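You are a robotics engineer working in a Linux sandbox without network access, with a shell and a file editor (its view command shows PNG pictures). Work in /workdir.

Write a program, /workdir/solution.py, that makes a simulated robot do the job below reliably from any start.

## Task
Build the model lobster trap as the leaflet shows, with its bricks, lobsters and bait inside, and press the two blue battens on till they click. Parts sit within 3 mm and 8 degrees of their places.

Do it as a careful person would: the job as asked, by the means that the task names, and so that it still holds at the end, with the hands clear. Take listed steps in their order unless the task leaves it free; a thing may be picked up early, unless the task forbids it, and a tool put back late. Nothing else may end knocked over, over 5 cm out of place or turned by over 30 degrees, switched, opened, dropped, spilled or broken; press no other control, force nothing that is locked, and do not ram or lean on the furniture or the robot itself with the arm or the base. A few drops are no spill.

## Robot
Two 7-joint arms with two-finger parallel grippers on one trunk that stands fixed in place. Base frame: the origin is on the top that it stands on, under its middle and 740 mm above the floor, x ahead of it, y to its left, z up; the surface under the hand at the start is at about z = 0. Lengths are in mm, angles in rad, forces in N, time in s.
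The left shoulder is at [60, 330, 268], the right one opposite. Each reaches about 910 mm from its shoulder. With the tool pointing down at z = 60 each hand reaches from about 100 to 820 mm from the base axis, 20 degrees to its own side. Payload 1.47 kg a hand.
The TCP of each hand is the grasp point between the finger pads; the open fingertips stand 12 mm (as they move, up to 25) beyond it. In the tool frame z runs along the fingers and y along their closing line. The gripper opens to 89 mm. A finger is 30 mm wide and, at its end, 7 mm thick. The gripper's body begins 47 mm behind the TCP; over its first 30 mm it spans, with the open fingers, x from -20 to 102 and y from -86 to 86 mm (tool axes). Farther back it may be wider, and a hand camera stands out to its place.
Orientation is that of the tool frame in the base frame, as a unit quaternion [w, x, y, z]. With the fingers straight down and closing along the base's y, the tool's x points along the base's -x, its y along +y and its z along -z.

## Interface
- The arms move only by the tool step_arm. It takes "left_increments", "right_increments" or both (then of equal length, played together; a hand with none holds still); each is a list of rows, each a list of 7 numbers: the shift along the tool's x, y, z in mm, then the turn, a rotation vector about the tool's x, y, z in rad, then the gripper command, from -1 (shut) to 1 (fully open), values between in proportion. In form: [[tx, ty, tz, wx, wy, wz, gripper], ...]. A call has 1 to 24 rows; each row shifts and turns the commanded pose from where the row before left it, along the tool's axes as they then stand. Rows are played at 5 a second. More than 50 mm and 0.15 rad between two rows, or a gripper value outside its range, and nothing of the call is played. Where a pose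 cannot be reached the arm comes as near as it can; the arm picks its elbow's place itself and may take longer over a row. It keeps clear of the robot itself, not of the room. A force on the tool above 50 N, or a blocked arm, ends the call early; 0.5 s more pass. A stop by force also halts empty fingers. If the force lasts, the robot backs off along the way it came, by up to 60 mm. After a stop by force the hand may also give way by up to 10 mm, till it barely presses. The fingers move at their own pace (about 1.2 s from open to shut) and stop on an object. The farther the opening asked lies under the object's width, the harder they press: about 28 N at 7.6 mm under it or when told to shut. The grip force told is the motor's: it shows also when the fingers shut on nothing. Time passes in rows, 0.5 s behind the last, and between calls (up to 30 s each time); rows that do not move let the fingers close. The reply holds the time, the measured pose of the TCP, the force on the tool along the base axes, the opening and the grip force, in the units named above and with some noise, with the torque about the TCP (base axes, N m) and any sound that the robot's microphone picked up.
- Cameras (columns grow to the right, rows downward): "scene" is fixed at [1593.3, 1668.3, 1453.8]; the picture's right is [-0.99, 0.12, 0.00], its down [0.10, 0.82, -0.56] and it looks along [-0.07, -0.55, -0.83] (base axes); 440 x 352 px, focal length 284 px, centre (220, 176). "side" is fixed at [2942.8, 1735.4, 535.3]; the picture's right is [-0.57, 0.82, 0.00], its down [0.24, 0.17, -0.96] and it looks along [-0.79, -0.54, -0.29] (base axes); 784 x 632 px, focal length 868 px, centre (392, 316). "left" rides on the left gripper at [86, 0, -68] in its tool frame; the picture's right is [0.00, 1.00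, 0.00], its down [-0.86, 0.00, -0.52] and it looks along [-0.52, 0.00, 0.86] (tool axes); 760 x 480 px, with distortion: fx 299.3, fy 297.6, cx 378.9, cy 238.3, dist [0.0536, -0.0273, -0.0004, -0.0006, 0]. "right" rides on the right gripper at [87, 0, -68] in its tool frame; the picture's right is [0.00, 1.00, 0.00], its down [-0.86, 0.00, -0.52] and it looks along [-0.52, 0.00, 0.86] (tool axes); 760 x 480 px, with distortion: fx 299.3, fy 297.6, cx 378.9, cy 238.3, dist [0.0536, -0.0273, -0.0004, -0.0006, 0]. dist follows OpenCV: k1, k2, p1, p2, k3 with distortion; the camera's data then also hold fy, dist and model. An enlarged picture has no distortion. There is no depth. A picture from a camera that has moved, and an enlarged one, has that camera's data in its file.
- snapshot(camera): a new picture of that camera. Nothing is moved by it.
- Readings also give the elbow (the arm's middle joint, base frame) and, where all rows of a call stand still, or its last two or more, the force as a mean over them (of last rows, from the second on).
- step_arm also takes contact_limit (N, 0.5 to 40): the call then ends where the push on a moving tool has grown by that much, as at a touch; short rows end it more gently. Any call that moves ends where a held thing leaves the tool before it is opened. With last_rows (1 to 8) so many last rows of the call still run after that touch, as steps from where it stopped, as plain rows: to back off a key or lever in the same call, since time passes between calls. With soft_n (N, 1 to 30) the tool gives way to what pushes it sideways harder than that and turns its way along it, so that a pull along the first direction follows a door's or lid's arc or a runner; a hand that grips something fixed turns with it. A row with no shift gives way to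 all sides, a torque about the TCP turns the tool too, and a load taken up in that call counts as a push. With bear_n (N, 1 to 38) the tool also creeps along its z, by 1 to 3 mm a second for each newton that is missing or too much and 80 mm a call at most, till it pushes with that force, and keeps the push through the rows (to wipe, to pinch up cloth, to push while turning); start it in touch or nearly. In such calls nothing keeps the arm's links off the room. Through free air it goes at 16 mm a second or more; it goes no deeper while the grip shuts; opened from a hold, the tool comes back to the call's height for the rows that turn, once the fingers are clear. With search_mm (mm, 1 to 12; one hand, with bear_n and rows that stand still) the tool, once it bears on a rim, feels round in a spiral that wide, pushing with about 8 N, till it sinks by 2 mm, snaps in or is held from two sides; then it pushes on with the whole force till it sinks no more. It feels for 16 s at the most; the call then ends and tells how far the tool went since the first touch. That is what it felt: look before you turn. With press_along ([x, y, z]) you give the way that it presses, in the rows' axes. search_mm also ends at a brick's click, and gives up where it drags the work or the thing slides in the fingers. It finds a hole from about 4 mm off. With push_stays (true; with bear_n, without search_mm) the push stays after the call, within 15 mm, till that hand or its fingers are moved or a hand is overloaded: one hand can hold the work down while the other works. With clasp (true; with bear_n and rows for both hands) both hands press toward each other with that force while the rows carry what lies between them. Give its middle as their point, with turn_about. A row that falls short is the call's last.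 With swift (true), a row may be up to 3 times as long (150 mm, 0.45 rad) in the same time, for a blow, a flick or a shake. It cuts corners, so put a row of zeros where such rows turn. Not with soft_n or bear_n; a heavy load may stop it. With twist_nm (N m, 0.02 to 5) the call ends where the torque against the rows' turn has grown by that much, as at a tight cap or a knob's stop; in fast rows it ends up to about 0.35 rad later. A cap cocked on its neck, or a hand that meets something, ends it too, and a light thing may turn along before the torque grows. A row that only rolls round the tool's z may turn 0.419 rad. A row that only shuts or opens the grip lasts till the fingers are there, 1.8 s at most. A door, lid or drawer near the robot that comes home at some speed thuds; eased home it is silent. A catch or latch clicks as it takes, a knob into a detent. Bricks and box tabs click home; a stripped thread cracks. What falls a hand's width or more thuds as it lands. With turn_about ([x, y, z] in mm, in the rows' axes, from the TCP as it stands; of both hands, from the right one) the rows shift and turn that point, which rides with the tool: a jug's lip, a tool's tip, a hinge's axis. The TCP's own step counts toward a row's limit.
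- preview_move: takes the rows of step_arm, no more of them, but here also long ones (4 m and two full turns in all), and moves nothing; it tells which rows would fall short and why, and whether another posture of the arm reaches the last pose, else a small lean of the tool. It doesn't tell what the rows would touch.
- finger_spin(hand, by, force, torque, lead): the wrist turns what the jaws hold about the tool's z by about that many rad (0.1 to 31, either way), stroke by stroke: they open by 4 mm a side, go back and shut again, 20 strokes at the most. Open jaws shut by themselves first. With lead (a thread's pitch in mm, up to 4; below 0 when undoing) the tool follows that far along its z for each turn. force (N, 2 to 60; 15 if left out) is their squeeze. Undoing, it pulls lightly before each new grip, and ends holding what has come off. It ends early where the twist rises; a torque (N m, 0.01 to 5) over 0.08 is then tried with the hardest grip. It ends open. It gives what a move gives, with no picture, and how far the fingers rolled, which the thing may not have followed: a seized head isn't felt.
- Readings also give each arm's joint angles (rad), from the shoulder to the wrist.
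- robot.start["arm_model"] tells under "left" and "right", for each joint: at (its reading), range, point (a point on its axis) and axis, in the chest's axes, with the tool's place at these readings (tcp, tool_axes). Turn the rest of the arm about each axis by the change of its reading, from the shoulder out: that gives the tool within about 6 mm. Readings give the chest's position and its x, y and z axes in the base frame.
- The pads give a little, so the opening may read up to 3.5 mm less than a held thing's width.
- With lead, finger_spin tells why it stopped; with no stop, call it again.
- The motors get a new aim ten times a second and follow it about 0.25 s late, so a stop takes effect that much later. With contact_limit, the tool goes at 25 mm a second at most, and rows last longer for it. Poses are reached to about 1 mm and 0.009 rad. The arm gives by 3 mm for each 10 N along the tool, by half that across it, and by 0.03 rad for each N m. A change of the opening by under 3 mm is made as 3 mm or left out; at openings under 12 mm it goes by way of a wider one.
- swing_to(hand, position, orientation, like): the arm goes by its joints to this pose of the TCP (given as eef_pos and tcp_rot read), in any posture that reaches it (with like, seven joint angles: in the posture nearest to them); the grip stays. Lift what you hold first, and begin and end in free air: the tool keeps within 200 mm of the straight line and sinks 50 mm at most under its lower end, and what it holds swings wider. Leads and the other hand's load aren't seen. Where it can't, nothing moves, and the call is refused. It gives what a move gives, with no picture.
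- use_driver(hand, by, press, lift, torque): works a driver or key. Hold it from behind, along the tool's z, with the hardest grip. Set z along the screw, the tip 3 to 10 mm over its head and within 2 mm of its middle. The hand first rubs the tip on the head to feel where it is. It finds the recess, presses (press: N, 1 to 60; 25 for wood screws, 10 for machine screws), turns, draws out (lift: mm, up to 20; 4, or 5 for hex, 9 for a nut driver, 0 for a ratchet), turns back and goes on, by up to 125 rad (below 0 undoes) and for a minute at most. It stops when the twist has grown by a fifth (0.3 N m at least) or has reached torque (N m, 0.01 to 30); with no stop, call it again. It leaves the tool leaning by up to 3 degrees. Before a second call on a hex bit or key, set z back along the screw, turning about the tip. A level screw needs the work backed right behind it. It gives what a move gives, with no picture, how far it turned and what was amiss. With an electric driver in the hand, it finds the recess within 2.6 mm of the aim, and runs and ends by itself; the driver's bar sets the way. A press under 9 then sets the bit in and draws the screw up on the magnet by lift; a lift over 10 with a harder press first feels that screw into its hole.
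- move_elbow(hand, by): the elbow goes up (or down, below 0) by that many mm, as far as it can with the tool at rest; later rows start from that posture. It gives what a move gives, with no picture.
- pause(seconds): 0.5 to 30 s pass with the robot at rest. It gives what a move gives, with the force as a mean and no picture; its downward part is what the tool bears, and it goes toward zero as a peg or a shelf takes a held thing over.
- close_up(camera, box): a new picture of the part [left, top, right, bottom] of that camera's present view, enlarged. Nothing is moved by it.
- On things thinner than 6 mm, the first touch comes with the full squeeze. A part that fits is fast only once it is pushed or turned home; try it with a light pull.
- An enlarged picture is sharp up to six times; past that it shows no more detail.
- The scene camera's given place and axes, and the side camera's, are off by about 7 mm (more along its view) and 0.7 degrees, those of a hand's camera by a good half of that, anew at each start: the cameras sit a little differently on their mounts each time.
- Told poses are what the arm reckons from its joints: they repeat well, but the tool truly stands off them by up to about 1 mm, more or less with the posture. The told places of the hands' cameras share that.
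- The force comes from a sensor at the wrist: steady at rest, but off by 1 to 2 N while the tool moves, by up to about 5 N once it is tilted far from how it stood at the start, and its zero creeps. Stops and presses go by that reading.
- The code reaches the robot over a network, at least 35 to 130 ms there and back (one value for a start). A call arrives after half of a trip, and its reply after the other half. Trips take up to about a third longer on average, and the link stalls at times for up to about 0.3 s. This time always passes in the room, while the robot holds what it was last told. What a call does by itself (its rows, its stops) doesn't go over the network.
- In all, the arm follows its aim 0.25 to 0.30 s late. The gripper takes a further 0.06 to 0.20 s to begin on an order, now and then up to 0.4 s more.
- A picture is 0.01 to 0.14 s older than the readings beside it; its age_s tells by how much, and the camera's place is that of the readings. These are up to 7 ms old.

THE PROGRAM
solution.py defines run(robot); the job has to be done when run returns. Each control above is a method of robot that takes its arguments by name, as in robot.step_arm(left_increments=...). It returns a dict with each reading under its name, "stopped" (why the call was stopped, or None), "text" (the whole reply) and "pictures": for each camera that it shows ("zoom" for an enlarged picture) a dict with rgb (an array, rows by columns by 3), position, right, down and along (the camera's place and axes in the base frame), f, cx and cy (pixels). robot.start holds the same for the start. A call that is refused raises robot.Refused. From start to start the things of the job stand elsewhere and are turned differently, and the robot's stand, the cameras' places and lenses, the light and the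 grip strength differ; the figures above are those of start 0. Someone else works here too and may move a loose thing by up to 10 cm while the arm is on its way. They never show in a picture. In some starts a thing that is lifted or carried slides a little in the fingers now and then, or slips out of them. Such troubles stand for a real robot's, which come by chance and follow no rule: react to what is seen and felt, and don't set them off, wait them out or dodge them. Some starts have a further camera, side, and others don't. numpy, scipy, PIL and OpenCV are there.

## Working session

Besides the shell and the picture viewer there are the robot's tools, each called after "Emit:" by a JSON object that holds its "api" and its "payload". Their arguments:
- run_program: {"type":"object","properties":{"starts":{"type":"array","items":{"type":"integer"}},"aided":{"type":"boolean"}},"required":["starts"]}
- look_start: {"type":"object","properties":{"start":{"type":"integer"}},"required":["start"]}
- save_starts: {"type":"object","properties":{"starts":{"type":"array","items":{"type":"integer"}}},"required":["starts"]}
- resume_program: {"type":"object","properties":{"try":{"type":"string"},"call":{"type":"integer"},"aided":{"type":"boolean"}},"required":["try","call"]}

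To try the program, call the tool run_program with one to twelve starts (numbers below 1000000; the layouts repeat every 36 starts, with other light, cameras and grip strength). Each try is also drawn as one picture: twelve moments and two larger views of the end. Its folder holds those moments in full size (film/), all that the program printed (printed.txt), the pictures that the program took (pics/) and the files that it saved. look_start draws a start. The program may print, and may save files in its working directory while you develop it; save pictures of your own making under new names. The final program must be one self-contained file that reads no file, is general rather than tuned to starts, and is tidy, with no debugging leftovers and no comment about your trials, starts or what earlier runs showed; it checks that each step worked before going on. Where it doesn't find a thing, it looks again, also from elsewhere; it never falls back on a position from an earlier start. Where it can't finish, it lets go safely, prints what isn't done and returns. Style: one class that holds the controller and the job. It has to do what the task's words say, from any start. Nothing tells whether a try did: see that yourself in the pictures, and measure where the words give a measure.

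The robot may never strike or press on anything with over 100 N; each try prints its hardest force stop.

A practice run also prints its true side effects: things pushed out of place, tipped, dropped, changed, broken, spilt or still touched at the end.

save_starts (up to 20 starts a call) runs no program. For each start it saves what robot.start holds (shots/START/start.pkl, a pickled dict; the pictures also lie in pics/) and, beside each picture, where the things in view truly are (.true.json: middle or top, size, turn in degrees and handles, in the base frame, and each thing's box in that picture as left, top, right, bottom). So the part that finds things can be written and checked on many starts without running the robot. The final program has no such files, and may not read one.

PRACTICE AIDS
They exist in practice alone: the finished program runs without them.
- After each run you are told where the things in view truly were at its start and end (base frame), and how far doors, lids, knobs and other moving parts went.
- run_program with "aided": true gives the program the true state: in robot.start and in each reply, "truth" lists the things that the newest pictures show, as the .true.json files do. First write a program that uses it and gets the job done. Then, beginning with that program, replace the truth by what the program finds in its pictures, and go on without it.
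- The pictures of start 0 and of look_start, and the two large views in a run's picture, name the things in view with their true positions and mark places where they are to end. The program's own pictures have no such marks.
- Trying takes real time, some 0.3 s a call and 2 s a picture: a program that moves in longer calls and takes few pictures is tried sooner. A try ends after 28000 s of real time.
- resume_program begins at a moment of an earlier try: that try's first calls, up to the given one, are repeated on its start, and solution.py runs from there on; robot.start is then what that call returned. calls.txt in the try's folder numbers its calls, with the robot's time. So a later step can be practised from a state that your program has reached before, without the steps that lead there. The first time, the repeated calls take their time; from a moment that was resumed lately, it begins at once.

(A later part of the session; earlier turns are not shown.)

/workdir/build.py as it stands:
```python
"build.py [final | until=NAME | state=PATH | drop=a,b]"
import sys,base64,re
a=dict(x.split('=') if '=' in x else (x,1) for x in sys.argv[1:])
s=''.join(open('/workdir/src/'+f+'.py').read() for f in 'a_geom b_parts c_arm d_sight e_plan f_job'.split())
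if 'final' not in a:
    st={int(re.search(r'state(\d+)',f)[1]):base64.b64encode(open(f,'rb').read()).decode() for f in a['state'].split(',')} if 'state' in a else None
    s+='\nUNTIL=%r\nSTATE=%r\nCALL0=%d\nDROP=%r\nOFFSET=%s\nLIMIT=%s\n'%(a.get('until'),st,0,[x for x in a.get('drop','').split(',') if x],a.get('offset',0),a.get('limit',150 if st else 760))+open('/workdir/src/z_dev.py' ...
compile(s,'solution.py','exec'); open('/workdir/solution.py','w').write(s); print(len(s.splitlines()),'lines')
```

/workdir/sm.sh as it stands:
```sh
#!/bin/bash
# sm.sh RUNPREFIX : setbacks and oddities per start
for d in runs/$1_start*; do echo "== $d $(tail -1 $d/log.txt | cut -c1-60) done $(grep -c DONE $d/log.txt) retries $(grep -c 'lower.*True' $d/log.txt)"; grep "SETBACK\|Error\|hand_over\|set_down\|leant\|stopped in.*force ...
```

```bash
cd /workdir && sed -n 331,610p src/d_sight.py
```

```text
    return apply(rest, edges[level, :3]), unit(np.cross(Z, tangents[level])), top


def sightings(form, rest, period, views, area, most, blur):
    """Likely poses of a shape that lies as in rest, shifted and turned by up to a period, the best first."""
    points, normals, top = top_view(form, rest)
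    level = np.median(points[:, 2]) if period else apply(rest, form.middle)[2]
    plan = cv2.GaussianBlur(plan_view(views, area, level, form.hue), (0, 0), blur)
    corner, middle = area.min(0), apply(rest, form.middle) * (1, 1, 0)
    inside = cv2.fillConvexPoly(np.zeros(plan.shape[:2], np.float32), ((area - corner) / CELL).astype(np.int32), 1)
    if ((plan[..., 2] + 0.5) * inside).max() < 0.3:
        return []
    reach = np.linalg.norm((points - middle)[:, :2], axis=1).max()
    half = int(reach / CELL) + 3
    plan = cv2.copyMakeBorder(plan, half, half, half, half, cv2.BORDER_CONSTANT)
    found = []
    for yaw in np.linspace(0, period, int(period * reach / (7 * blur)) + 1, endpoint=False):
        spin = pose(yaw=yaw) @ pose(-middle)
        template = np.zeros((2 * half + 1, 2 * half + 1, 3), np.float32)
        for places, channels, values in ((points, slice(0, 2), doubled(normals @ spin[:3, :3].T)), (top, 2, 0.7)):
            columns, rows = np.rint(apply(spin, places)[:, :2] / CELL).astype(int).T + half
            np.add.at(template[..., channels], (rows, columns), values / len(places))
        score = cv2.matchTemplate(plan, template, cv2.TM_CCORR) * inside
        rows, columns = np.nonzero((score == cv2.dilate(score, np.ones((7, 7)))) & (score > 0.07))
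        for k in np.argsort(-score[rows, columns])[:most]:
            place = (corner[0] + CELL * columns[k], corner[1] + CELL * rows[k], 0)
            found.append((score[rows[k], columns[k]], pose(place) @ spin @ rest))
    return sorted(found, key=lambda item: -item[0])


def pose_gap(sort, first, second):
    """How far (mm) a part's corners lie apart in two poses, in its nearest like turn."""
    corners = sort.shape.corners * (0, 0, 1) if sort.round else sort.shape.corners
    return min(np.linalg.norm(apply(first @ flip, corners) - apply(second, corners), axis=1).max() for flip in sort.flips)


def overlap(form, where, bodies):
    """Whether a shape, without its pegs, runs well into one of the bodies."""
    points = np.vstack([form.inner, thinned(form.edges[:, :3], 300)])
    points = apply(where, points[points[:, 2] >= 0])
    for body, place, *_ in bodies:
        if np.linalg.norm(apply(place, body.middle) - apply(where, form.middle)) < body.radius + form.radius:
            depth = depth_in(body.solids, apply(invert(place), points))
            if (depth > 1.5).mean() > 0.02 or (depth > -2).mean() > 0.6:
                return True
    return False


def standing_doubt(sort, where, shift, loose):
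    """The sigma of a thing on the table; a loose one may also lean."""
    spin = 0 if sort.round and abs(where[2, 2]) > 0.9 else min(1.3 * shift / sort.shape.radius, 0.2)
    rise, tilt = (4, min(7 / sort.shape.radius, 0.25)) if loose else (0.3, 0.004)
    return doubt(where, shift, rise, spin, tilt, sort.shape.middle)


def free_doubt(form, where, shift):
    """The sigma of a shape whose points may be off by about a distance in any way."""
    sigma = np.diag(np.r_[np.full(3, shift), np.minimum(shift / spread_of(form), 0.25)])
    sigma[:3, 3:] = np.cross(form.middle, sigma[3:, 3:]).T
    return sigma


def held_doubt(sort, tool, held, slide, aside):
    """The sigma of a part that may have slid down between the pads, or aside; held is its pose in the tool's axes."""
    wobble = 0.04 if sort.name == "lobster" else 0.01
    pitch = max(slide, aside) * min(1.5 / sort.shape.radius, 0.025)
    ways = np.array([Z, tool[2, :3] * (1, 0, 1)]) * slide
    scales = np.diag([0, 0, 0, wobble, pitch, wobble])
    scales[:3, :3] = np.linalg.cholesky(np.diag([aside, 0.6, 0.5]) ** 2 + ways.T @ ways / 2)
    return doubt(held, 1, 1, 1, 1, invert(held)[:3, 3]) @ scales


def grade(fit):
    return fit.share + 0.4 * min(fit.tint, 1.5 * fit.share)


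def best_roll(sort, fit, views, others):
    """A block has much the same outline however it is rolled about its length, so a middling fit is tried at all rolls."""
    form, fits = sort.shape, [fit]
    for angle in np.arange(1, 6) * np.pi / 6 if len(sort.flips) == 4 and fit.tint > 0.5 and 0.3 < fit.share < 0.8 else ():
        start = fit.pose @ pose(form.middle, turn(X * angle)) @ pose(-form.middle)
        fits.append(fit_pose(form, start, views, others, free_doubt(form, start, 3)))
    return max(fits, key=lambda each: grade(each) + 0.04 * (each is fit))


def settle(sort, fit, views, others):
    """A freely fitted part, refitted as lying in one of its resting ways where the views allow that."""
    fit = best_roll(sort, fit, views, others)
    middle, options = apply(fit.pose, sort.shape.middle), []
    for rest in sort.usual + sort.rests:
        for flip in sort.flips:
            axes = (fit.pose @ flip)[:3, :3]
            if sort.round and abs(rest[2, 2]) < 0.5:
                axes = axes @ turn(Z * (np.arctan2(axes[2, 1], axes[2, 0]) - np.arctan2(rest[2, 1], rest[2, 0])))
            up = axes @ rest[2, :3]
            height = apply(rest, sort.shape.middle)[2]
            if up[2] > 0.97 and abs(height - middle[2]) < 4:
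                axes = turn(unit(np.cross(up, Z)) * np.arccos(min(up[2], 1))) @ axes
                options.append((up[2], pose(np.r_[middle[:2], height] - axes @ sort.shape.middle, axes)))
    if options:
        start = max(options, key=lambda option: option[0])[1]
        flat = fit_pose(sort.shape, start, views, others, standing_doubt(sort, start, 1.5, False))
        if grade(flat) > grade(fit) - 0.04:
            return flat
    return fit


def locate(sort, count, views, area, others):
    """The best fits of up to count things of a sort that lie in a usual way and run into none of the other bodies."""
    form, starts = sort.shape, []
    blur, shift = (0.6, 3.5 if sort.round else 2.4) if sort.seats else (1.8, 13)
    for rest in sort.usual:
        upright_ = abs(rest[2, 2]) > 0.9
        mirrored = any(np.allclose((rest @ flip @ invert(rest))[:3, :3], turn(Z * np.pi), atol=0.01) for flip in sort.flips)
        period = 0 if sort.round and upright_ else np.pi if mirrored else 2 * np.pi
        picked = []
        for score, where in sightings(form, rest, period, views, area, 3 * count + 6, blur)[:300]:
            if all(pose_gap(sort, where, earlier) > 8 + 0.1 * form.radius for _, earlier in picked):
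                if not overlap(form, where, others):
                    picked.append((score, where))
                    if len(picked) == 2 * count + 2:
                        break
        starts += picked
    loose, fits = form.radius < 75 and form.colours != WOOD, []
    for _, where in sorted(starts, key=lambda start: -start[0])[:3 * count + 3]:
        fit = fit_pose(form, where, views, others, standing_doubt(sort, where, shift, loose))
        fits.append(settle(sort, fit, views, others) if loose else fit)
    return best_apart(form, fits, others)


def best_apart(form, fits, others):
    """The fits that run neither into the other bodies nor into better fits, the best first."""
    chosen = []
    for fit in sorted(fits, key=grade, reverse=True):
        if not overlap(form, fit.pose, others + [(form, earlier.pose) for earlier in chosen]):
            chosen.append(fit)
    return chosen


# ---------------------------------------------------------------- finding a part that has fallen

def unexplained(view, form, area, others):
    """A view's edge field and the share of a shape's colour, ever more shrunk, without what other bodies account for.
    What lies before a body of that colour, the leaflet's drawings or the area's border counts less."""
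    kept, shaded = (np.full(view.smooth.shape[:2], value, np.float32) for value in (1, 0.3))
    inside = np.pad(area + 30 * unit(area.mean(0) - area), ((0, 0), (0, 1)))
    cv2.fillConvexPoly(shaded, cv2.convexHull(project(view, inside)[0].astype(np.int32)), 1)
    for body, where, _ in others:
        index = visible_edges(view, body, where, [each for each in others if each[1] is not where], 3000)
        pixels, depth = project(view, apply(where, body.edges[index, :3]))
        for pixel, radius in zip(np.rint(pixels).astype(int).tolist(), 2.2 * view.f / depth):
            cv2.circle(kept, pixel, int(radius + 0.5), 0, -1)
        for part in body.solids if set(body.colours) & {*form.colours, "paper"} else ():
            pixels, depth = project(view, apply(where, part.corners))
            if depth.min() > 20:
                cv2.fillConvexPoly(shaded, cv2.convexHull(pixels.astype(np.int32)), 0.3 if body.hue == ("paper",) else 0.6)
    colour = colour_map(view, form.colours) * shaded * free_pixels(view) / 255
    maps = [np.dstack([edge_map(view, 0) * (kept * cv2.dilate(colour, np.ones((5, 5))))[..., None], colour])]
    for _ in range(5):
        maps.append(cv2.pyrDown(maps[-1]))
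    return maps


def spread_of(form):
    """How far (mm) a shape's points move for a turn of one radian about each of its axes."""
    spread = form.edges[:, :3].var(0)
    return np.sqrt(spread.sum() - spread)


def spun(axes, vectors):
    return axes @ Rotation.from_rotvec(vectors).as_matrix().astype(np.float32)


def come_to_rest(form, places, axes, ground, rng):
    """Lets copies of a shape tip over on a height map, their middles above the places. Gives middles and axes."""
    points = np.vstack([rng.permutation(form.corners)[:16], rng.permutation(form.edges[:, :3])[:int(form.radius / 3) + 16]])
    points, spread, rows = np.float32(points - form.middle), spread_of(form), np.arange(len(axes))
    offsets, heights = np.float32((places - ground.corner) / ground.step + 0.5), np.float32(ground.heights)
    lowest_z, lowest_axes = np.full(len(axes), np.inf), axes.copy()
    for step in 0.6 * spread.mean() * 0.7 ** np.arange(12):
        x, y, z = (axes[:, k] @ points.T for k in range(3))
        needed = heights[np.int32(x / ground.step + offsets[:, :1]), np.int32(y / ground.step + offsets[:, 1:])] - z
        support = needed.argmax(1)
        lower = needed[rows, support] < lowest_z
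        lowest_z[lower], lowest_axes[lower] = needed[rows, support][lower], axes[lower]
        axes = spun(axes, step * unit(np.cross(points[support], axes[:, 2]) / spread) / np.maximum(spread, step))
    return np.float32(np.c_[places, lowest_z]), lowest_axes


def rough_scores(form, middles, axes, views, maps, blur, most):
    """How well many poses of a shape agree with what is unexplained in the views; blur is in mm."""
    rng = np.random.default_rng(most)
    edges, inner = np.float32(rng.permutation(form.edges)[:most]), rng.permutation(form.inner)[:most // 4]
    points = np.float32(np.vstack([edges[:, :3], edges[:, :3] + edges[:, 3:6], inner]) - form.middle)
    edge, tint, edge_count, count = 0, 0, 0.1 * most, len(edges)
    for view, levels in zip(views, maps):
        eyes = ((np.float32(view.pose[:3, 3]) - middles)[:, None] @ axes)[:, 0]
        first, second = (eyes @ edges[:, k:k + 3].T > (points[:count] * edges[:, k:k + 3]).sum(1) for k in (6, 9))
        facing = np.where(edges[:, 12] > 0, first | second, first ^ second)
        back = np.float32(view.pose[:3, :3].T) @ axes
        x, y, z = (back[:, k] @ points.T - (back[:, k] * eyes).sum(1, keepdims=True) for k in range(3))
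        z = np.maximum(z, 1)
        x, y = x / z, y / z
        dx, dy = (each[:, count:2 * count] - each[:, :count] for each in (x, y))
        shrink = 2 ** int(np.clip(np.rint(np.log2(blur * view.f / np.median(z[:, 0]))), 0, 5))
        columns, rows = (np.delete(each, np.s_[count:2 * count], 1) * float(view.f / shrink) + float(centre / shrink)
                         for each, centre in zip((x, y), view.centre))
        field = cv2.remap(levels[shrink.bit_length() - 1], columns, rows, cv2.INTER_LINEAR)
        along = (field[:, :count, 0] * (dy * dy - dx * dx) - 2 * field[:, :count, 1] * dx * dy) / (dx * dx + dy * dy + 1e-12)
        edge, edge_count, tint = edge + (along * facing).sum(1), edge_count + facing.sum(1), tint + field[:, count:, 2].mean(1)
    return edge / edge_count + 0.3 * tint / len(views)


def locate_fallen(sort, views, area, others):
    """The best fits of a part that lies in any way on the table or on the other bodies."""
    form, rng, count = sort.shape, np.random.default_rng(0), 12000
    low, high, blur = area.min(0), area.max(0), min(5, form.radius / 10)
    ground = relief([each[:2] for each in others], (low + high) / 2, (high - low).max() / 2 + form.radius + 30, 3, 1.5)
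    maps = [unexplained(view, form, area, others) for view in views]

    def dropped(places):
        return come_to_rest(form, places, np.float32(Rotation.from_quat(rng.normal(size=(len(places), 4))).as_matrix()),
                            ground, rng)

    def ranked(batches, blur_, most):
        """The best of each set of like poses."""
        order = np.argsort(-np.concatenate([rough_scores(form, *batch, views, maps, blur_, most) for batch in batches]))
        places, turned = (np.concatenate(each)[order[:count]] for each in zip(*batches))
        keys = np.rint(np.c_[places / (4 * blur), 3 * turned[..., 2], 3 * turned[..., 0] * (not sort.round)])
        best = np.sort(np.unique(keys, axis=0, return_index=True)[1])[:2000]
        return places[best], turned[best]

    middles, axes = ranked([dropped(rng.uniform(low, high, (count, 2))) for _ in range(int(np.prod(high - low) / 3e4) + 1)], 5, 48)
    middles, axes = ranked([(middles, axes), dropped(middles[np.arange(count) % 60, :2] + rng.uniform(-4, 4, (count, 2)))], blur, 240)
    for kept, step in ((400, blur), (200, 0.7 * blur), (100, 0.5 * blur), (60, 0.3 * blur), (40, 0.2 * blur)):
        parents = np.arange(count // 2) % min(kept, len(axes))
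        shifts, turns = np.float32(rng.normal(size=(2, len(parents), 3)) * step * rng.random((len(parents), 1)))
        middles, axes = ranked([(middles[parents] + shifts, spun(axes[parents], turns / spread_of(form)))], 0.7 * step, 240)
    starts = []
    for middle, turned in zip(middles[:60], map(upright, axes)):
        where = pose(middle - turned @ form.middle, turned)
        if all(pose_gap(sort, where, earlier) > 5 for earlier in starts):
            starts.append(where)
    fits = [fit_pose(form, where, views, others, free_doubt(form, where, 2)) for where in starts[:int(4 + 400 / form.radius)]]
    return best_apart(form, [settle(sort, fit, views, others) for fit in sorted(fits, key=grade)[-3:]], others)


def mount_errors(sights, floor):
    """The twists by which the two cameras sit off their told places, and the floor's pose.

    Sights are (hand, told camera pose, the floor's fit in that picture). Each arm may stand a little off as a whole.
    """
    weights = []
    for _, told, fit in sights:
        step = invert(fit.pose) @ told
        carry = np.block([[step[:3, :3], np.cross(step[:3, 3], step[:3, :3].T).T], [np.zeros((3, 3)), step[:3, :3]]])
        wobble = carry * np.repeat([0.4, 0.0008], 3)
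        spread = np.linalg.inv(fit.evidence + np.eye(6) * 1e-4) + wobble @ wobble.T
        weights.append(np.linalg.cholesky(np.linalg.inv(spread)).T)

    def unpacked(values):
        mounts, offsets = values[3:].reshape(2, 2, 6) * np.repeat([1, 0.002], 3)
        place = twisted(floor, np.r_[values[:2], 0, 0, 0, values[2] / 200])
        return dict(zip(HANDS, 8 * mounts)), place, dict(zip(HANDS, offsets))

    def misses(values):
        mounts, place, offsets = unpacked(values)
        seen = (told @ invert(twisted(told, mounts[hand])) @ twisted(place, offsets[hand]) for hand, told, _ in sights)
        rows = [weight @ twist_between(fit.pose, where) for (_, _, fit), weight, where in zip(sights, weights, seen)]
        return np.concatenate(rows + [values[3:]])

    return unpacked(least_squares(misses, np.zeros(27), loss="soft_l1").x)[:2]
```

```bash
cd /workdir && cp -r src src_034 && python build.py
```

```text
2555 lines
```

Emit:
{"api": "run_program", "payload": {"starts": [218,219,222,233,237,238,239,231,217,226,248,225], "aided": true}}

```text
start 218: the program ran to its end; ended at 996 s after 492 calls; force stops 0; side effects: none; picture: runs/034_start218/film.png
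truly, at the start (base frame, mm): trap floor middle [477.0, -39.0, 23.0], turned 91.0 degrees; side panel middle [434.0, -352.0, 52.0], turned 90.0 degrees; side panel middle [384.0, -352.0, 52.0], turned 90.0 degrees; top lath middle [630.0, -353.0, 30.0], turned 90.0 degrees; top lath middle [584.0, -353.0, 30.0], turned 90.0 degrees; top lath middle [538.0, -352.0, 30.0], turned 90.0 degrees; top lath middle [492.0, -352.0, 30.0], turned 90.0 degrees; end frame middle [431.0, 168.0, 61.0], turned 87.0 degrees; end frame middle [436.0, 258.0, 61.0], turned 87.0 degrees; net frame middle [433.0, 213.0, 53.0], turned 87.0 degrees; ballast brick middle [708.0, 317.0, 9.0], turned 94.0 degrees; toy lobster middle [632.0, 182.0, 21.0], turned 87.0 degrees; ballast brick middle [543.0, 170.0, 27.0], turned 157.0 degrees; toy lobster middle [638.0, 292.0, 21.0], turned 87.0 degrees; bait bead middle [557.0, 331.0, 32.0], turned -96.0 degrees; model buoy middle [573.0, 370.0, 53.0], turned 87.0 degrees
truly, at the end (base frame, mm): trap floor middle [478.0, -39.0, 23.0], turned 91.0 degrees; side panel middle [557.0, -38.0, 55.0], turned 91.0 degrees; side panel middle [397.0, -41.0, 55.0], turned 91.0 degrees; top lath middle [460.0, -39.0, 107.0], turned 91.0 degrees; top lath middle [495.0, -39.0, 107.0], turned 91.0 degrees; top lath middle [532.0, -38.0, 107.0], turned 91.0 degrees; top lath middle [424.0, -39.0, 107.0], turned -89.0 degrees; end frame middle [476.0, 76.0, 64.0], turned 91.0 degrees; end frame middle [479.0, -154.0, 64.0], turned -89.0 degrees; net frame middle [477.0, -39.0, 56.0], turned -89.0 degrees; ballast brick middle [425.0, -98.0, 15.0], turned 91.0 degrees; toy lobster middle [441.0, 16.0, 19.0], turned 91.0 degrees; ballast brick middle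 [531.0, -96.0, 15.0], turned 91.0 degrees; toy lobster middle [513.0, 17.0, 19.0], turned 91.0 degrees; bait bead middle [478.0, -97.0, 20.0], turned -68.0 degrees; model buoy middle [477.0, -39.0, 138.0], turned 112.0 degrees

start 219: the program ran to its end; ended at 1144 s after 554 calls; force stops 0; side effects: none; picture: runs/034_start219/film.png
truly, at the start (base frame, mm): trap floor middle [441.0, -24.0, 23.0], turned 143.0 degrees; side panel middle [620.0, -270.0, 52.0], turned 132.0 degrees; side panel middle [583.0, -304.0, 52.0], turned 132.0 degrees; top lath middle [765.0, -139.0, 30.0], turned 132.0 degrees; top lath middle [731.0, -170.0, 30.0], turned 132.0 degrees; top lath middle [697.0, -201.0, 30.0], turned 132.0 degrees; top lath middle [663.0, -231.0, 30.0], turned 132.0 degrees; end frame middle [262.0, 71.0, 61.0], turned 135.0 degrees; end frame middle [198.0, 134.0, 61.0], turned 135.0 degrees; net frame middle [230.0, 103.0, 53.0], turned 135.0 degrees; ballast brick middle [412.0, 315.0, 12.0], turned -46.0 degrees; toy lobster middle [385.0, 230.0, 21.0], turned 135.0 degrees; ballast brick middle [286.0, 223.0, 27.0], turned 135.0 degrees; toy lobster middle [307.0, 308.0, 21.0], turned 135.0 degrees; model buoy middle [205.0, 311.0, 53.0], turned 135.0 degrees; blue batten middle [156.0, 177.0, 24.0], turned 135.0 degrees
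truly, at the end (base frame, mm): trap floor middle [443.0, -24.0, 23.0], turned 143.0 degrees; side panel middle [395.0, -88.0, 55.0], turned 143.0 degrees; side panel middle [491.0, 40.0, 55.0], turned 143.0 degrees; top lath middle [410.0, -67.0, 107.0], turned 143.0 degrees; top lath middle [432.0, -38.0, 107.0], turned 143.0 degrees; top lath middle [454.0, -10.0, 107.0], turned 143.0 degrees; top lath middle [475.0, 20.0, 107.0], turned -37.0 degrees; end frame middle [535.0, -93.0, 64.0], turned 143.0 degrees; end frame middle [351.0, 45.0, 64.0], turned 143.0 degrees; net frame middle [443.0, -24.0, 56.0], turned 143.0 degrees; ballast brick middle [457.0, -101.0, 15.0], turned -37.0 degrees; toy lobster middle [420.0, 38.0, 19.0], turned 143.0 degrees; ballast brick middle [521.0, -17.0, 15.0], turned 143.0 degrees; toy lobster middle [376.0, -19.0, 19.0], turned 142.0 degrees; bait bead middle [490.0, -59.0, 20.0], turned -14.0 degrees; model buoy middle [443.0, -24.0, 138.0], turned -139.0 degrees

start 222: the program ran to its end; ended at 891 s after 465 calls; force stops 0; side effects: none; picture: runs/034_start222/film.png
truly, at the start (base frame, mm): trap floor middle [563.0, 51.0, 23.0], turned 5.0 degrees; side panel middle [450.0, -249.0, 52.0], turned 88.0 degrees; side panel middle [400.0, -247.0, 52.0], turned 88.0 degrees; top lath middle [646.0, -255.0, 30.0], turned 88.0 degrees; top lath middle [600.0, -254.0, 30.0], turned 88.0 degrees; top lath middle [554.0, -252.0, 30.0], turned 88.0 degrees; top lath middle [508.0, -251.0, 30.0], turned 88.0 degrees; end frame middle [435.0, 265.0, 61.0], turned 90.0 degrees; end frame middle [435.0, 355.0, 61.0], turned 90.0 degrees; net frame middle [435.0, 310.0, 53.0], turned 90.0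 degrees; ballast brick middle [560.0, 270.0, 27.0], turned 90.0 degrees; toy lobster middle [635.0, 290.0, 21.0], turned 90.0 degrees; ballast brick middle [566.0, 328.0, 27.0], turned -169.0 degrees; toy lobster middle [635.0, 400.0, 21.0], turned 90.0 degrees; bait bead middle [539.0, 455.0, 32.0], turned -131.0 degrees; model buoy middle [569.0, 577.0, 15.0], turned -1.0 degrees
truly, at the end (base frame, mm): trap floor middle [563.0, 51.0, 23.0], turned 5.0 degrees; side panel middle [571.0, -28.0, 55.0], turned 5.0 degrees; side panel middle [556.0, 131.0, 55.0], turned -175.0 degrees; top lath middle [558.0, 105.0, 107.0], turned 5.0 degrees; top lath middle [562.0, 70.0, 107.0], turned -175.0 degrees; top lath middle [565.0, 34.0, 107.0], turned -175.0 degrees; top lath middle [568.0, -2.0, 107.0], turned -174.0 degrees; end frame middle [449.0, 41.0, 64.0], turned -175.0 degrees; end frame middle [678.0, 62.0, 64.0], turned -175.0 degrees; net frame middle [563.0, 51.0, 56.0], turned -175.0 degrees; ballast brick middle [501.0, 99.0, 15.0], turned 5.0 degrees; toy lobster middle [616.0, 92.0, 19.0], turned 6.0 degrees; ballast brick middle [511.0, -7.0, 15.0], turned 5.0 degrees; toy lobster middle [623.0, 21.0, 19.0], turned 6.0 degrees; bait bead middle [506.0, 46.0, 20.0], turned -62.0 degrees; model buoy middle [564.0, 51.0, 138.0], turned -76.0 degrees

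start 233: the program ran to its end; ended at 1338 s after 631 calls; force stops 0; side effects: none; picture: runs/034_start233/film.png
truly, at the start (base frame, mm): trap floor middle [530.0, 76.0, 23.0], turned 90.0 degrees; side panel middle [431.0, -219.0, 52.0], turned 91.0 degrees; side panel middle [381.0, -220.0, 52.0], turned 91.0 degrees; top lath middle [627.0, -216.0, 30.0], turned 91.0 degrees; top lath middle [581.0, -217.0, 30.0], turned 91.0 degrees; top lath middle [535.0, -218.0, 30.0], turned 91.0 degrees; top lath middle [489.0, -218.0, 30.0], turned 91.0 degrees; end frame middle [428.0, 265.0, 61.0], turned 94.0 degrees; end frame middle [422.0, 355.0, 61.0], turned 94.0 degrees; net frame middle [425.0, 310.0, 53.0], turned 94.0 degrees; ballast brick middle [468.0, 535.0, 12.0], turned -174.0 degrees; toy lobster middle [626.0, 303.0, 21.0], turned 94.0 degrees; ballast brick middle [553.0, 327.0, 27.0], turned -7.0 degrees; toy lobster middle [618.0, 413.0, 21.0], turned 94.0 degrees; bait bead middle [547.0, 433.0, 32.0], turned 94.0 degrees; model buoy middle [544.0, 483.0, 53.0], turned 94.0 degrees
truly, at the end (base frame, mm): trap floor middle [531.0, 76.0, 23.0], turned 90.0 degrees; side panel middle [611.0, 76.0, 55.0], turned -90.0 degrees; side panel middle [451.0, 75.0, 55.0], turned -90.0 degrees; top lath middle [584.0, 76.0, 107.0], turned 90.0 degrees; top lath middle [548.0, 76.0, 107.0], turned 90.0 degrees; top lath middle [512.0, 76.0, 107.0], turned 90.0 degrees; top lath middle [477.0, 76.0, 107.0], turned 90.0 degrees; end frame middle [531.0, -39.0, 64.0], turned 90.0 degrees; end frame middle [530.0, 191.0, 64.0], turned 90.0 degrees; net frame middle [530.0, 76.0, 56.0], turned 90.0 degrees; ballast brick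 middle [478.0, 17.0, 15.0], turned 90.0 degrees; toy lobster middle [567.0, 132.0, 19.0], turned 90.0 degrees; ballast brick middle [584.0, 18.0, 15.0], turned 91.0 degrees; toy lobster middle [495.0, 133.0, 19.0], turned 91.0 degrees; bait bead middle [532.0, 19.0, 20.0], turned -130.0 degrees; model buoy middle [530.0, 76.0, 138.0], turned 53.0 degrees

start 237: the program ran to its end; ended at 965 s after 481 calls; force stops 0; side effects: none; picture: runs/034_start237/film.png
truly, at the start (base frame, mm): trap floor middle [550.0, -111.0, 23.0], turned -168.0 degrees; side panel middle [439.0, -421.0, 52.0], turned 91.0 degrees; side panel middle [389.0, -422.0, 52.0], turned 91.0 degrees; top lath middle [635.0, -418.0, 30.0], turned 91.0 degrees; top lath middle [589.0, -418.0, 30.0], turned 91.0 degrees; top lath middle [543.0, -419.0, 30.0], turned 91.0 degrees; top lath middle [497.0, -420.0, 30.0], turned 91.0 degrees; end frame middle [435.0, 65.0, 61.0], turned 90.0 degrees; end frame middle [435.0, 155.0, 61.0], turned 90.0 degrees; net frame middle [435.0, 110.0, 53.0], turned 90.0 degrees; ballast brick middle [560.0, 70.0, 27.0], turned 90.0 degrees; toy lobster middle [635.0, 90.0, 21.0], turned 90.0 degrees; ballast brick middle [559.0, 175.0, 27.0], turned -99.0 degrees; toy lobster middle [635.0, 200.0, 21.0], turned 90.0 degrees; bait bead middle [576.0, 236.0, 32.0], turned 114.0 degrees; model buoy middle [623.0, 279.0, 33.0], turned -135.0 degrees
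truly, at the end (base frame, mm): trap floor middle [551.0, -111.0, 23.0], turned -168.0 degrees; side panel middle [568.0, -189.0, 55.0], turned 12.0 degrees; side panel middle [534.0, -33.0, 55.0], turned 12.0 degrees; top lath middle [555.0, -128.0, 107.0], turned 12.0 degrees; top lath middle [547.0, -93.0, 107.0], turned -168.0 degrees; top lath middle [563.0, -163.0, 107.0], turned 12.0 degrees; top lath middle [540.0, -58.0, 107.0], turned -168.0 degrees; end frame middle [664.0, -86.0, 64.0], turned 12.0 degrees; end frame middle [439.0, -135.0, 64.0], turned 12.0 degrees; net frame middle [551.0, -111.0, 56.0], turned -168.0 degrees; ballast brick middle [619.0, -151.0, 15.0], turned -168.0 degrees; toy lobster middle [504.0, -158.0, 19.0], turned -168.0 degrees; ballast brick middle [596.0, -47.0, 15.0], turned 12.0 degrees; toy lobster middle [488.0, -88.0, 19.0], turned -168.0 degrees; bait bead middle [608.0, -99.0, 20.0], turned 154.0 degrees; model buoy middle [552.0, -111.0, 138.0], turned -177.0 degrees

start 238: the program ran to its end; ended at 964 s after 489 calls; force stops 0; side effects: none; picture: runs/034_start238/film.png
truly, at the start (base frame, mm): trap floor middle [519.0, 51.0, 23.0], turned 90.0 degrees; side panel middle [431.0, -256.0, 52.0], turned 93.0 degrees; side panel middle [381.0, -259.0, 52.0], turned 93.0 degrees; top lath middle [627.0, -246.0, 30.0], turned 93.0 degrees; top lath middle [581.0, -248.0, 30.0], turned 93.0 degrees; top lath middle [535.0, -251.0, 30.0], turned 93.0 degrees; top lath middle [489.0, -253.0, 30.0], turned 93.0 degrees; end frame middle [425.0, 266.0, 61.0], turned 94.0 degrees; end frame middle [418.0, 356.0, 61.0], turned 94.0 degrees; net frame middle [422.0, 311.0, 53.0],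 turned 94.0 degrees; ballast brick middle [692.0, 298.0, 14.0], turned 102.0 degrees; toy lobster middle [623.0, 306.0, 21.0], turned 94.0 degrees; ballast brick middle [543.0, 365.0, 27.0], turned 94.0 degrees; toy lobster middle [614.0, 416.0, 21.0], turned 94.0 degrees; bait bead middle [543.0, 435.0, 32.0], turned 94.0 degrees; model buoy middle [539.0, 485.0, 53.0], turned 94.0 degrees
truly, at the end (base frame, mm): trap floor middle [519.0, 52.0, 23.0], turned 90.0 degrees; side panel middle [599.0, 52.0, 55.0], turned 90.0 degrees; side panel middle [439.0, 53.0, 55.0], turned -90.0 degrees; top lath middle [465.0, 53.0, 107.0], turned 90.0 degrees; top lath middle [538.0, 52.0, 107.0], turned 90.0 degrees; top lath middle [574.0, 52.0, 107.0], turned 90.0 degrees; top lath middle [502.0, 53.0, 107.0], turned 90.0 degrees; end frame middle [519.0, 167.0, 64.0], turned 90.0 degrees; end frame middle [519.0, -63.0, 64.0], turned -90.0 degrees; net frame middle [519.0, 52.0, 56.0], turned 90.0 degrees; ballast brick middle [466.0, -6.0, 15.0], turned 90.0 degrees; toy lobster middle [555.0, 108.0, 19.0], turned 90.0 degrees; ballast brick middle [573.0, -6.0, 15.0], turned 90.0 degrees; toy lobster middle [483.0, 108.0, 19.0], turned 90.0 degrees; bait bead middle [519.0, -5.0, 20.0], turned -112.0 degrees; model buoy middle [519.0, 52.0, 138.0], turned -138.0 degrees

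start 239: the program ran to its end; ended at 1226 s after 566 calls; force stops 0; side effects: none; picture: runs/034_start239/film.png
truly, at the start (base frame, mm): trap floor middle [461.0, 7.0, 23.0], turned -129.0 degrees; side panel middle [614.0, -276.0, 52.0], turned 142.0 degrees; side panel middle [583.0, -315.0, 52.0], turned 142.0 degrees; top lath middle [733.0, -120.0, 30.0], turned 142.0 degrees; top lath middle [705.0, -157.0, 30.0], turned 142.0 degrees; top lath middle [677.0, -193.0, 30.0], turned 142.0 degrees; top lath middle [649.0, -230.0, 30.0], turned 142.0 degrees; end frame middle [262.0, 71.0, 61.0], turned 135.0 degrees; end frame middle [198.0, 134.0, 61.0], turned 135.0 degrees; net frame middle [230.0, 102.0, 53.0], turned 135.0 degrees; ballast brick middle [359.0, 127.0, 27.0], turned 125.0 degrees; toy lobster middle [385.0, 230.0, 21.0], turned 135.0 degrees; ballast brick middle [286.0, 223.0, 27.0], turned 135.0 degrees; toy lobster middle [307.0, 308.0, 21.0], turned 135.0 degrees; bait bead middle [240.0, 276.0, 32.0], turned 135.0 degrees; model buoy middle [205.0, 311.0, 53.0], turned 135.0 degrees
truly, at the end (base frame, mm): trap floor middle [461.0, 8.0, 23.0], turned -129.0 degrees; side panel middle [523.0, -43.0, 55.0], turned 51.0 degrees; side panel middle [399.0, 59.0, 55.0], turned 51.0 degrees; top lath middle [502.0, -26.0, 107.0], turned 51.0 degrees; top lath middle [475.0, -3.0, 107.0], turned -129.0 degrees; top lath middle [447.0, 20.0, 107.0], turned 51.0 degrees; top lath middle [419.0, 43.0, 107.0], turned -129.0 degrees; end frame middle [534.0, 97.0, 64.0], turned 51.0 degrees; end frame middle [388.0, -81.0, 64.0], turned 51.0 degrees; net frame middle [461.0, 8.0, 56.0], turned -129.0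 degrees; ballast brick middle [456.0, 85.0, 15.0], turned 51.0 degrees; toy lobster middle [398.0, -13.0, 19.0], turned -130.0 degrees; ballast brick middle [538.0, 18.0, 15.0], turned 51.0 degrees; toy lobster middle [454.0, -59.0, 19.0], turned -129.0 degrees; bait bead middle [498.0, 53.0, 20.0], turned 83.0 degrees; model buoy middle [461.0, 8.0, 138.0], turned -161.0 degrees

start 231: the program ran to its end; ended at 1036 s after 522 calls; force stops 0; side effects: none; picture: runs/034_start231/film.png
truly, at the start (base frame, mm): trap floor middle [525.0, 55.0, 23.0], turned 89.0 degrees; side panel middle [432.0, -228.0, 52.0], turned 90.0 degrees; side panel middle [382.0, -228.0, 52.0], turned 90.0 degrees; top lath middle [628.0, -229.0, 30.0], turned 90.0 degrees; top lath middle [582.0, -229.0, 30.0], turned 90.0 degrees; top lath middle [536.0, -229.0, 30.0], turned 90.0 degrees; top lath middle [490.0, -229.0, 30.0], turned 90.0 degrees; end frame middle [435.0, 265.0, 61.0], turned 90.0 degrees; end frame middle [435.0, 355.0, 61.0], turned 90.0 degrees; net frame middle [435.0, 310.0, 53.0], turned 90.0 degrees; ballast brick middle [543.0, 200.0, 12.0], turned -174.0 degrees; toy lobster middle [635.0, 290.0, 21.0], turned 90.0 degrees; ballast brick middle [560.0, 355.0, 27.0], turned 90.0 degrees; toy lobster middle [635.0, 400.0, 21.0], turned 90.0 degrees; bait bead middle [565.0, 425.0, 32.0], turned 90.0 degrees; model buoy middle [636.0, 472.0, 33.0], turned 43.0 degrees
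truly, at the end (base frame, mm): trap floor middle [526.0, 56.0, 23.0], turned 89.0 degrees; side panel middle [446.0, 57.0, 55.0], turned 89.0 degrees; side panel middle [606.0, 53.0, 55.0], turned -91.0 degrees; top lath middle [472.0, 56.0, 107.0], turned -91.0 degrees; top lath middle [507.0, 56.0, 107.0], turned 89.0 degrees; top lath middle [545.0, 55.0, 107.0], turned -91.0 degrees; top lath middle [580.0, 54.0, 107.0], turned 89.0 degrees; end frame middle [523.0, -60.0, 64.0], turned -91.0 degrees; end frame middle [529.0, 171.0, 64.0], turned 89.0 degrees; net frame middle [526.0, 56.0, 56.0], turned 89.0 degrees; ballast brick middle [471.0, -1.0, 15.0], turned 89.0 degrees; toy lobster middle [563.0, 111.0, 19.0], turned 88.0 degrees; ballast brick middle [578.0, -3.0, 15.0], turned 88.0 degrees; toy lobster middle [491.0, 113.0, 19.0], turned 89.0 degrees; bait bead middle [525.0, -1.0, 20.0], turned 111.0 degrees; model buoy middle [526.0, 56.0, 138.0], turned 98.0 degrees

start 217: the program ran to its end; ended at 878 s after 470 calls; force stops 0; side effects: none; picture: runs/034_start217/film.png
truly, at the start (base frame, mm): trap floor middle [495.0, 60.0, 23.0], turned 79.0 degrees; side panel middle [436.0, -247.0, 52.0], turned 88.0 degrees; side panel middle [386.0, -245.0, 52.0], turned 88.0 degrees; top lath middle [632.0, -255.0, 30.0], turned 88.0 degrees; top lath middle [586.0, -253.0, 30.0], turned 88.0 degrees; top lath middle [540.0, -251.0, 30.0], turned 88.0 degrees; top lath middle [494.0, -249.0, 30.0], turned 88.0 degrees; end frame middle [404.0, 261.0, 61.0], turned 91.0 degrees; end frame middle [403.0, 351.0, 61.0], turned 91.0 degrees; net frame middle [403.0, 306.0, 53.0], turned 91.0 degrees; ballast brick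 middle [690.0, 332.0, 9.0], turned 86.0 degrees; toy lobster middle [604.0, 288.0, 21.0], turned 91.0 degrees; ballast brick middle [514.0, 315.0, 27.0], turned -28.0 degrees; toy lobster middle [602.0, 398.0, 21.0], turned 91.0 degrees; bait bead middle [508.0, 397.0, 32.0], turned -115.0 degrees; model buoy middle [532.0, 472.0, 53.0], turned 91.0 degrees
truly, at the end (base frame, mm): trap floor middle [496.0, 60.0, 23.0], turned 79.0 degrees; side panel middle [574.0, 45.0, 55.0], turned 79.0 degrees; side panel middle [417.0, 74.0, 55.0], turned 79.0 degrees; top lath middle [478.0, 63.0, 107.0], turned 80.0 degrees; top lath middle [442.0, 70.0, 107.0], turned -101.0 degrees; top lath middle [513.0, 56.0, 107.0], turned 80.0 degrees; top lath middle [549.0, 50.0, 107.0], turned 80.0 degrees; end frame middle [474.0, -53.0, 64.0], turned 79.0 degrees; end frame middle [517.0, 173.0, 64.0], turned 79.0 degrees; net frame middle [496.0, 60.0, 56.0], turned 79.0 degrees; ballast brick middle [433.0, 12.0, 15.0], turned 79.0 degrees; toy lobster middle [471.0, 121.0, 19.0], turned 79.0 degrees; ballast brick middle [537.0, -7.0, 15.0], turned -101.0 degrees; toy lobster middle [542.0, 108.0, 19.0], turned 79.0 degrees; bait bead middle [485.0, 3.0, 20.0], turned 56.0 degrees; model buoy middle [496.0, 59.0, 138.0], turned -170.0 degrees

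start 226: the program ran to its end; ended at 902 s after 458 calls; force stops 0; side effects: none; picture: runs/034_start226/film.png
truly, at the start (base frame, mm): trap floor middle [473.0, -33.0, 23.0], turned 90.0 degrees; side panel middle [438.0, -322.0, 52.0], turned 87.0 degrees; side panel middle [388.0, -319.0, 52.0], turned 87.0 degrees; top lath middle [634.0, -332.0, 30.0], turned 87.0 degrees; top lath middle [588.0, -330.0, 30.0], turned 87.0 degrees; top lath middle [542.0, -328.0, 30.0], turned 87.0 degrees; top lath middle [496.0, -325.0, 30.0], turned 87.0 degrees; end frame middle [410.0, 168.0, 61.0], turned 88.0 degrees; end frame middle [414.0, 257.0, 61.0], turned 88.0 degrees; net frame middle [412.0, 212.0, 53.0], turned 88.0 degrees; ballast brick middle [681.0, 381.0, 22.0], turned 152.0 degrees; toy lobster middle [611.0, 184.0, 21.0], turned 88.0 degrees; ballast brick middle [528.0, 238.0, 27.0], turned 5.0 degrees; toy lobster middle [616.0, 294.0, 21.0], turned 88.0 degrees; bait bead middle [547.0, 322.0, 32.0], turned 88.0 degrees; model buoy middle [549.0, 372.0, 53.0], turned 88.0 degrees
truly, at the end (base frame, mm): trap floor middle [473.0, -34.0, 23.0], turned 90.0 degrees; side panel middle [553.0, -34.0, 55.0], turned 90.0 degrees; side panel middle [393.0, -34.0, 55.0], turned 90.0 degrees; top lath middle [420.0, -34.0, 107.0], turned 90.0 degrees; top lath middle [456.0, -34.0, 107.0], turned 90.0 degrees; top lath middle [527.0, -34.0, 107.0], turned 90.0 degrees; top lath middle [492.0, -35.0, 107.0], turned 90.0 degrees; end frame middle [473.0, -149.0, 64.0], turned -90.0 degrees; end frame middle [473.0, 81.0, 64.0], turned 90.0 degrees; net frame middle [473.0, -34.0, 56.0], turned -90.0 degrees; ballast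 brick middle [420.0, -92.0, 15.0], turned 90.0 degrees; toy lobster middle [437.0, 22.0, 19.0], turned 90.0 degrees; ballast brick middle [526.0, -92.0, 15.0], turned -90.0 degrees; toy lobster middle [509.0, 22.0, 19.0], turned 90.0 degrees; bait bead middle [473.0, -91.0, 20.0], turned 132.0 degrees; model buoy middle [473.0, -34.0, 138.0], turned -65.0 degrees

start 248: the program ran to its end; ended at 929 s after 475 calls; force stops 0; side effects: none; picture: runs/034_start248/film.png
truly, at the start (base frame, mm): trap floor middle [539.0, 61.0, 23.0], turned 84.0 degrees; side panel middle [429.0, -255.0, 52.0], turned 90.0 degrees; side panel middle [379.0, -255.0, 52.0], turned 90.0 degrees; top lath middle [625.0, -255.0, 30.0], turned 90.0 degrees; top lath middle [579.0, -255.0, 30.0], turned 90.0 degrees; top lath middle [533.0, -255.0, 30.0], turned 90.0 degrees; top lath middle [487.0, -255.0, 30.0], turned 90.0 degrees; end frame middle [420.0, 267.0, 61.0], turned 90.0 degrees; end frame middle [420.0, 357.0, 61.0], turned 90.0 degrees; net frame middle [420.0, 312.0, 53.0], turned 90.0 degrees; ballast brick middle [686.0, 246.0, 20.0], turned 169.0 degrees; toy lobster middle [620.0, 292.0, 21.0], turned 90.0 degrees; ballast brick middle [564.0, 320.0, 27.0], turned -98.0 degrees; toy lobster middle [620.0, 402.0, 21.0], turned 90.0 degrees; bait bead middle [540.0, 427.0, 32.0], turned -73.0 degrees; model buoy middle [550.0, 477.0, 53.0], turned 90.0 degrees
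truly, at the end (base frame, mm): trap floor middle [540.0, 61.0, 23.0], turned 84.0 degrees; side panel middle [619.0, 52.0, 55.0], turned 84.0 degrees; side panel middle [460.0, 70.0, 55.0], turned -96.0 degrees; top lath middle [487.0, 67.0, 107.0], turned 84.0 degrees; top lath middle [595.0, 55.0, 107.0], turned 84.0 degrees; top lath middle [523.0, 63.0, 107.0], turned 84.0 degrees; top lath middle [558.0, 59.0, 107.0], turned 84.0 degrees; end frame middle [528.0, -53.0, 64.0], turned 84.0 degrees; end frame middle [553.0, 175.0, 64.0], turned 84.0 degrees; net frame middle [540.0, 61.0, 56.0], turned 84.0 degrees; ballast brick middle [481.0, 9.0, 15.0], turned 84.0 degrees; toy lobster middle [582.0, 113.0, 19.0], turned 84.0 degrees; ballast brick middle [586.0, -3.0, 15.0], turned -96.0 degrees; toy lobster middle [510.0, 121.0, 19.0], turned 83.0 degrees; bait bead middle [533.0, 4.0, 20.0], turned 108.0 degrees; model buoy middle [540.0, 61.0, 138.0], turned -161.0 degrees

start 225: the program ran to its end; ended at 908 s after 485 calls; force stops 0; side effects: none; picture: runs/034_start225/film.png
truly, at the start (base frame, mm): trap floor middle [505.0, 66.0, 23.0], turned 89.0 degrees; side panel middle [428.0, -235.0, 52.0], turned 90.0 degrees; side panel middle [378.0, -235.0, 52.0], turned 90.0 degrees; top lath middle [624.0, -235.0, 30.0], turned 90.0 degrees; top lath middle [578.0, -235.0, 30.0], turned 90.0 degrees; top lath middle [532.0, -235.0, 30.0], turned 90.0 degrees; top lath middle [486.0, -235.0, 30.0], turned 90.0 degrees; end frame middle [430.0, 269.0, 61.0], turned 95.0 degrees; end frame middle [422.0, 359.0, 61.0], turned 95.0 degrees; net frame middle [426.0, 314.0, 53.0], turned 95.0 degrees; ballast brick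 middle [512.0, 214.0, 9.0], turned 178.0 degrees; toy lobster middle [627.0, 313.0, 21.0], turned 95.0 degrees; ballast brick middle [546.0, 370.0, 27.0], turned 95.0 degrees; toy lobster middle [617.0, 422.0, 21.0], turned 95.0 degrees; bait bead middle [530.0, 434.0, 32.0], turned 41.0 degrees; model buoy middle [540.0, 490.0, 53.0], turned 95.0 degrees
truly, at the end (base frame, mm): trap floor middle [508.0, 66.0, 23.0], turned 89.0 degrees; side panel middle [588.0, 65.0, 55.0], turned -91.0 degrees; side panel middle [428.0, 67.0, 55.0], turned 89.0 degrees; top lath middle [491.0, 66.0, 107.0], turned 89.0 degrees; top lath middle [527.0, 65.0, 107.0], turned 90.0 degrees; top lath middle [562.0, 65.0, 107.0], turned 89.0 degrees; top lath middle [455.0, 67.0, 107.0], turned 89.0 degrees; end frame middle [507.0, -49.0, 64.0], turned -91.0 degrees; end frame middle [510.0, 181.0, 64.0], turned 89.0 degrees; net frame middle [509.0, 66.0, 56.0], turned 89.0 degrees; ballast brick middle [455.0, 10.0, 15.0], turned -91.0 degrees; toy lobster middle [545.0, 122.0, 19.0], turned 89.0 degrees; ballast brick middle [561.0, 8.0, 15.0], turned 89.0 degrees; toy lobster middle [472.0, 122.0, 19.0], turned 89.0 degrees; bait bead middle [508.0, 8.0, 20.0], turned 59.0 degrees; model buoy middle [509.0, 65.0, 138.0], turned -62.0 degrees
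```

```bash
cd /workdir && ./sm.sh 034 130 14; grep -h "hardest" runs/034_*/printed.txt | head; ls runs/034_start218
```

```text
== runs/034_start217 470 878 111 1499  END rss 314 done 17 retries 1
210 end frame slipped;
== runs/034_start218 492 996 111 1769  END rss 319 done 17 retries 1

== runs/034_start219 554 1144 221 2093  END rss 315 done 17 retries 1
158 down;389 hand_over ;401 hand_over ;456 batten isn't where it was;462 > step l 24 [172.8 357.8 306.6] e [ 43.3 -128.2 -43.1] F [-0.6 0.3 0.6] g 88.7 q3 0.19 q7 0.67 L349 stops so far: 1 | stopped ;
== runs/034_start222 465 891 110 1576  END rss 318 done 17 retries 0
358 down;
== runs/034_start225 485 908 114 1568  END rss 315 done 17 retries 2
129 hand was stopped while it rose;130 brick slipped;
== runs/034_start226 458 902 114 1618  END rss 313 done 17 retries 0
377 batten isn't where it was;
== runs/034_start231 522 1036 120 1829  END rss 318 done 17 retries 0
148 down;420 down;
== runs/034_start233 631 1337 146 2177  END rss 336 done 17 retries 1
198 brick isn't where it was;214 down;292 side panel isn't where it was;384 net frame slipped;436 lath slipped;
== runs/034_start237 481 965 112 1784  END rss 317 done 17 retries 0
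372 down;
== runs/034_start238 489 964 121 1754  END rss 313 done 17 retries 1
279 net frame slipped;
== runs/034_start239 566 1226 167 2124  END rss 512 done 17 retries 0
57 SETBACK swing_to was refused: it found no way there; nothing moved;289 lath slipped;416 buoy doesn't sit in its seat;484 batten slipped;510 batten slipped;
== runs/034_start248 475 929 114 1666  END rss 316 done 17 retries 1
310 lath doesn't sit in its seat;397 batten isn't where it was;
calls.txt
film
film.png
fits.pkl
log.txt
pics
printed.txt
solution.py
state114.pkl
state136.pkl
state158.pkl
state185.pkl
state208.pkl
state232.pkl
state254.pkl
state276.pkl
state311.pkl
state344.pkl
state377.pkl
state398.pkl
state420.pkl
state450.pkl
state50.pkl
state73.pkl
state94.pkl
truth0.pkl
truth1.pkl
truth10.pkl
truth100.pkl
truth101.pkl
truth102.pkl
truth103.pkl
truth104.pkl
truth105.pkl
truth106.pkl
truth107.pkl
truth108.pkl
truth109.pkl
truth11.pkl
truth110.pkl
truth111.pkl
truth112.pkl
truth113.pkl
truth114.pkl
truth115.pkl
truth116.pkl
truth117.pkl
truth118.pkl
truth119.pkl
truth12.pkl
truth120.pkl
truth121.pkl
truth122.pkl
truth123.pkl
truth124.pkl
truth125.pkl
truth126.pkl
truth127.pkl
truth128.pkl
truth129.pkl
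truth13.pkl
truth130.pkl
truth131.pkl
truth132.pkl
truth133.pkl
truth134.pkl
truth135.pkl
truth136.pkl
truth137.pkl
truth138.pkl
truth139.pkl
truth14.pkl
truth140.pkl
truth141.pkl
truth142.pkl
truth143.pkl
truth144.pkl
truth145.pkl
truth146.pkl
truth147.pkl
truth148.pkl
truth149.pkl
truth15.pkl
truth150.pkl
truth151.pkl
truth152.pkl
truth153.pkl
truth154.pkl
truth155.pkl
truth16.pkl
truth17.pkl
truth18.pkl
truth19.pkl
truth2.pkl
truth20.pkl
truth21.pkl
truth22.pkl
truth23.pkl
truth24.pkl
truth25.pkl
truth26.pkl
truth27.pkl
truth28.pkl
truth29.pkl
truth3.pkl
truth30.pkl
truth31.pkl
truth32.pkl
truth33.pkl
truth34.pkl
truth35.pkl
truth36.pkl
truth37.pkl
truth38.pkl
truth39.pkl
truth4.pkl
truth40.pkl
truth41.pkl
truth42.pkl
truth43.pkl
truth44.pkl
truth45.pkl
truth46.pkl
truth47.pkl
truth48.pkl
truth49.pkl
truth5.pkl
truth50.pkl
truth51.pkl
truth52.pkl
truth53.pkl
truth54.pkl
truth55.pkl
truth56.pkl
truth57.pkl
truth58.pkl
truth59.pkl
truth6.pkl
truth60.pkl
truth61.pkl
truth62.pkl
truth63.pkl
truth64.pkl
truth65.pkl
truth66.pkl
truth67.pkl
truth68.pkl
truth69.pkl
truth7.pkl
truth70.pkl
truth71.pkl
truth72.pkl
truth73.pkl
truth74.pkl
truth75.pkl
truth76.pkl
truth77.pkl
truth78.pkl
truth79.pkl
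truth8.pkl
truth80.pkl
truth81.pkl
truth82.pkl
truth83.pkl
truth84.pkl
truth85.pkl
truth86.pkl
truth87.pkl
truth88.pkl
truth89.pkl
truth9.pkl
truth90.pkl
truth91.pkl
truth92.pkl
truth93.pkl
truth94.pkl
truth95.pkl
truth96.pkl
truth97.pkl
truth98.pkl
truth99.pkl
```

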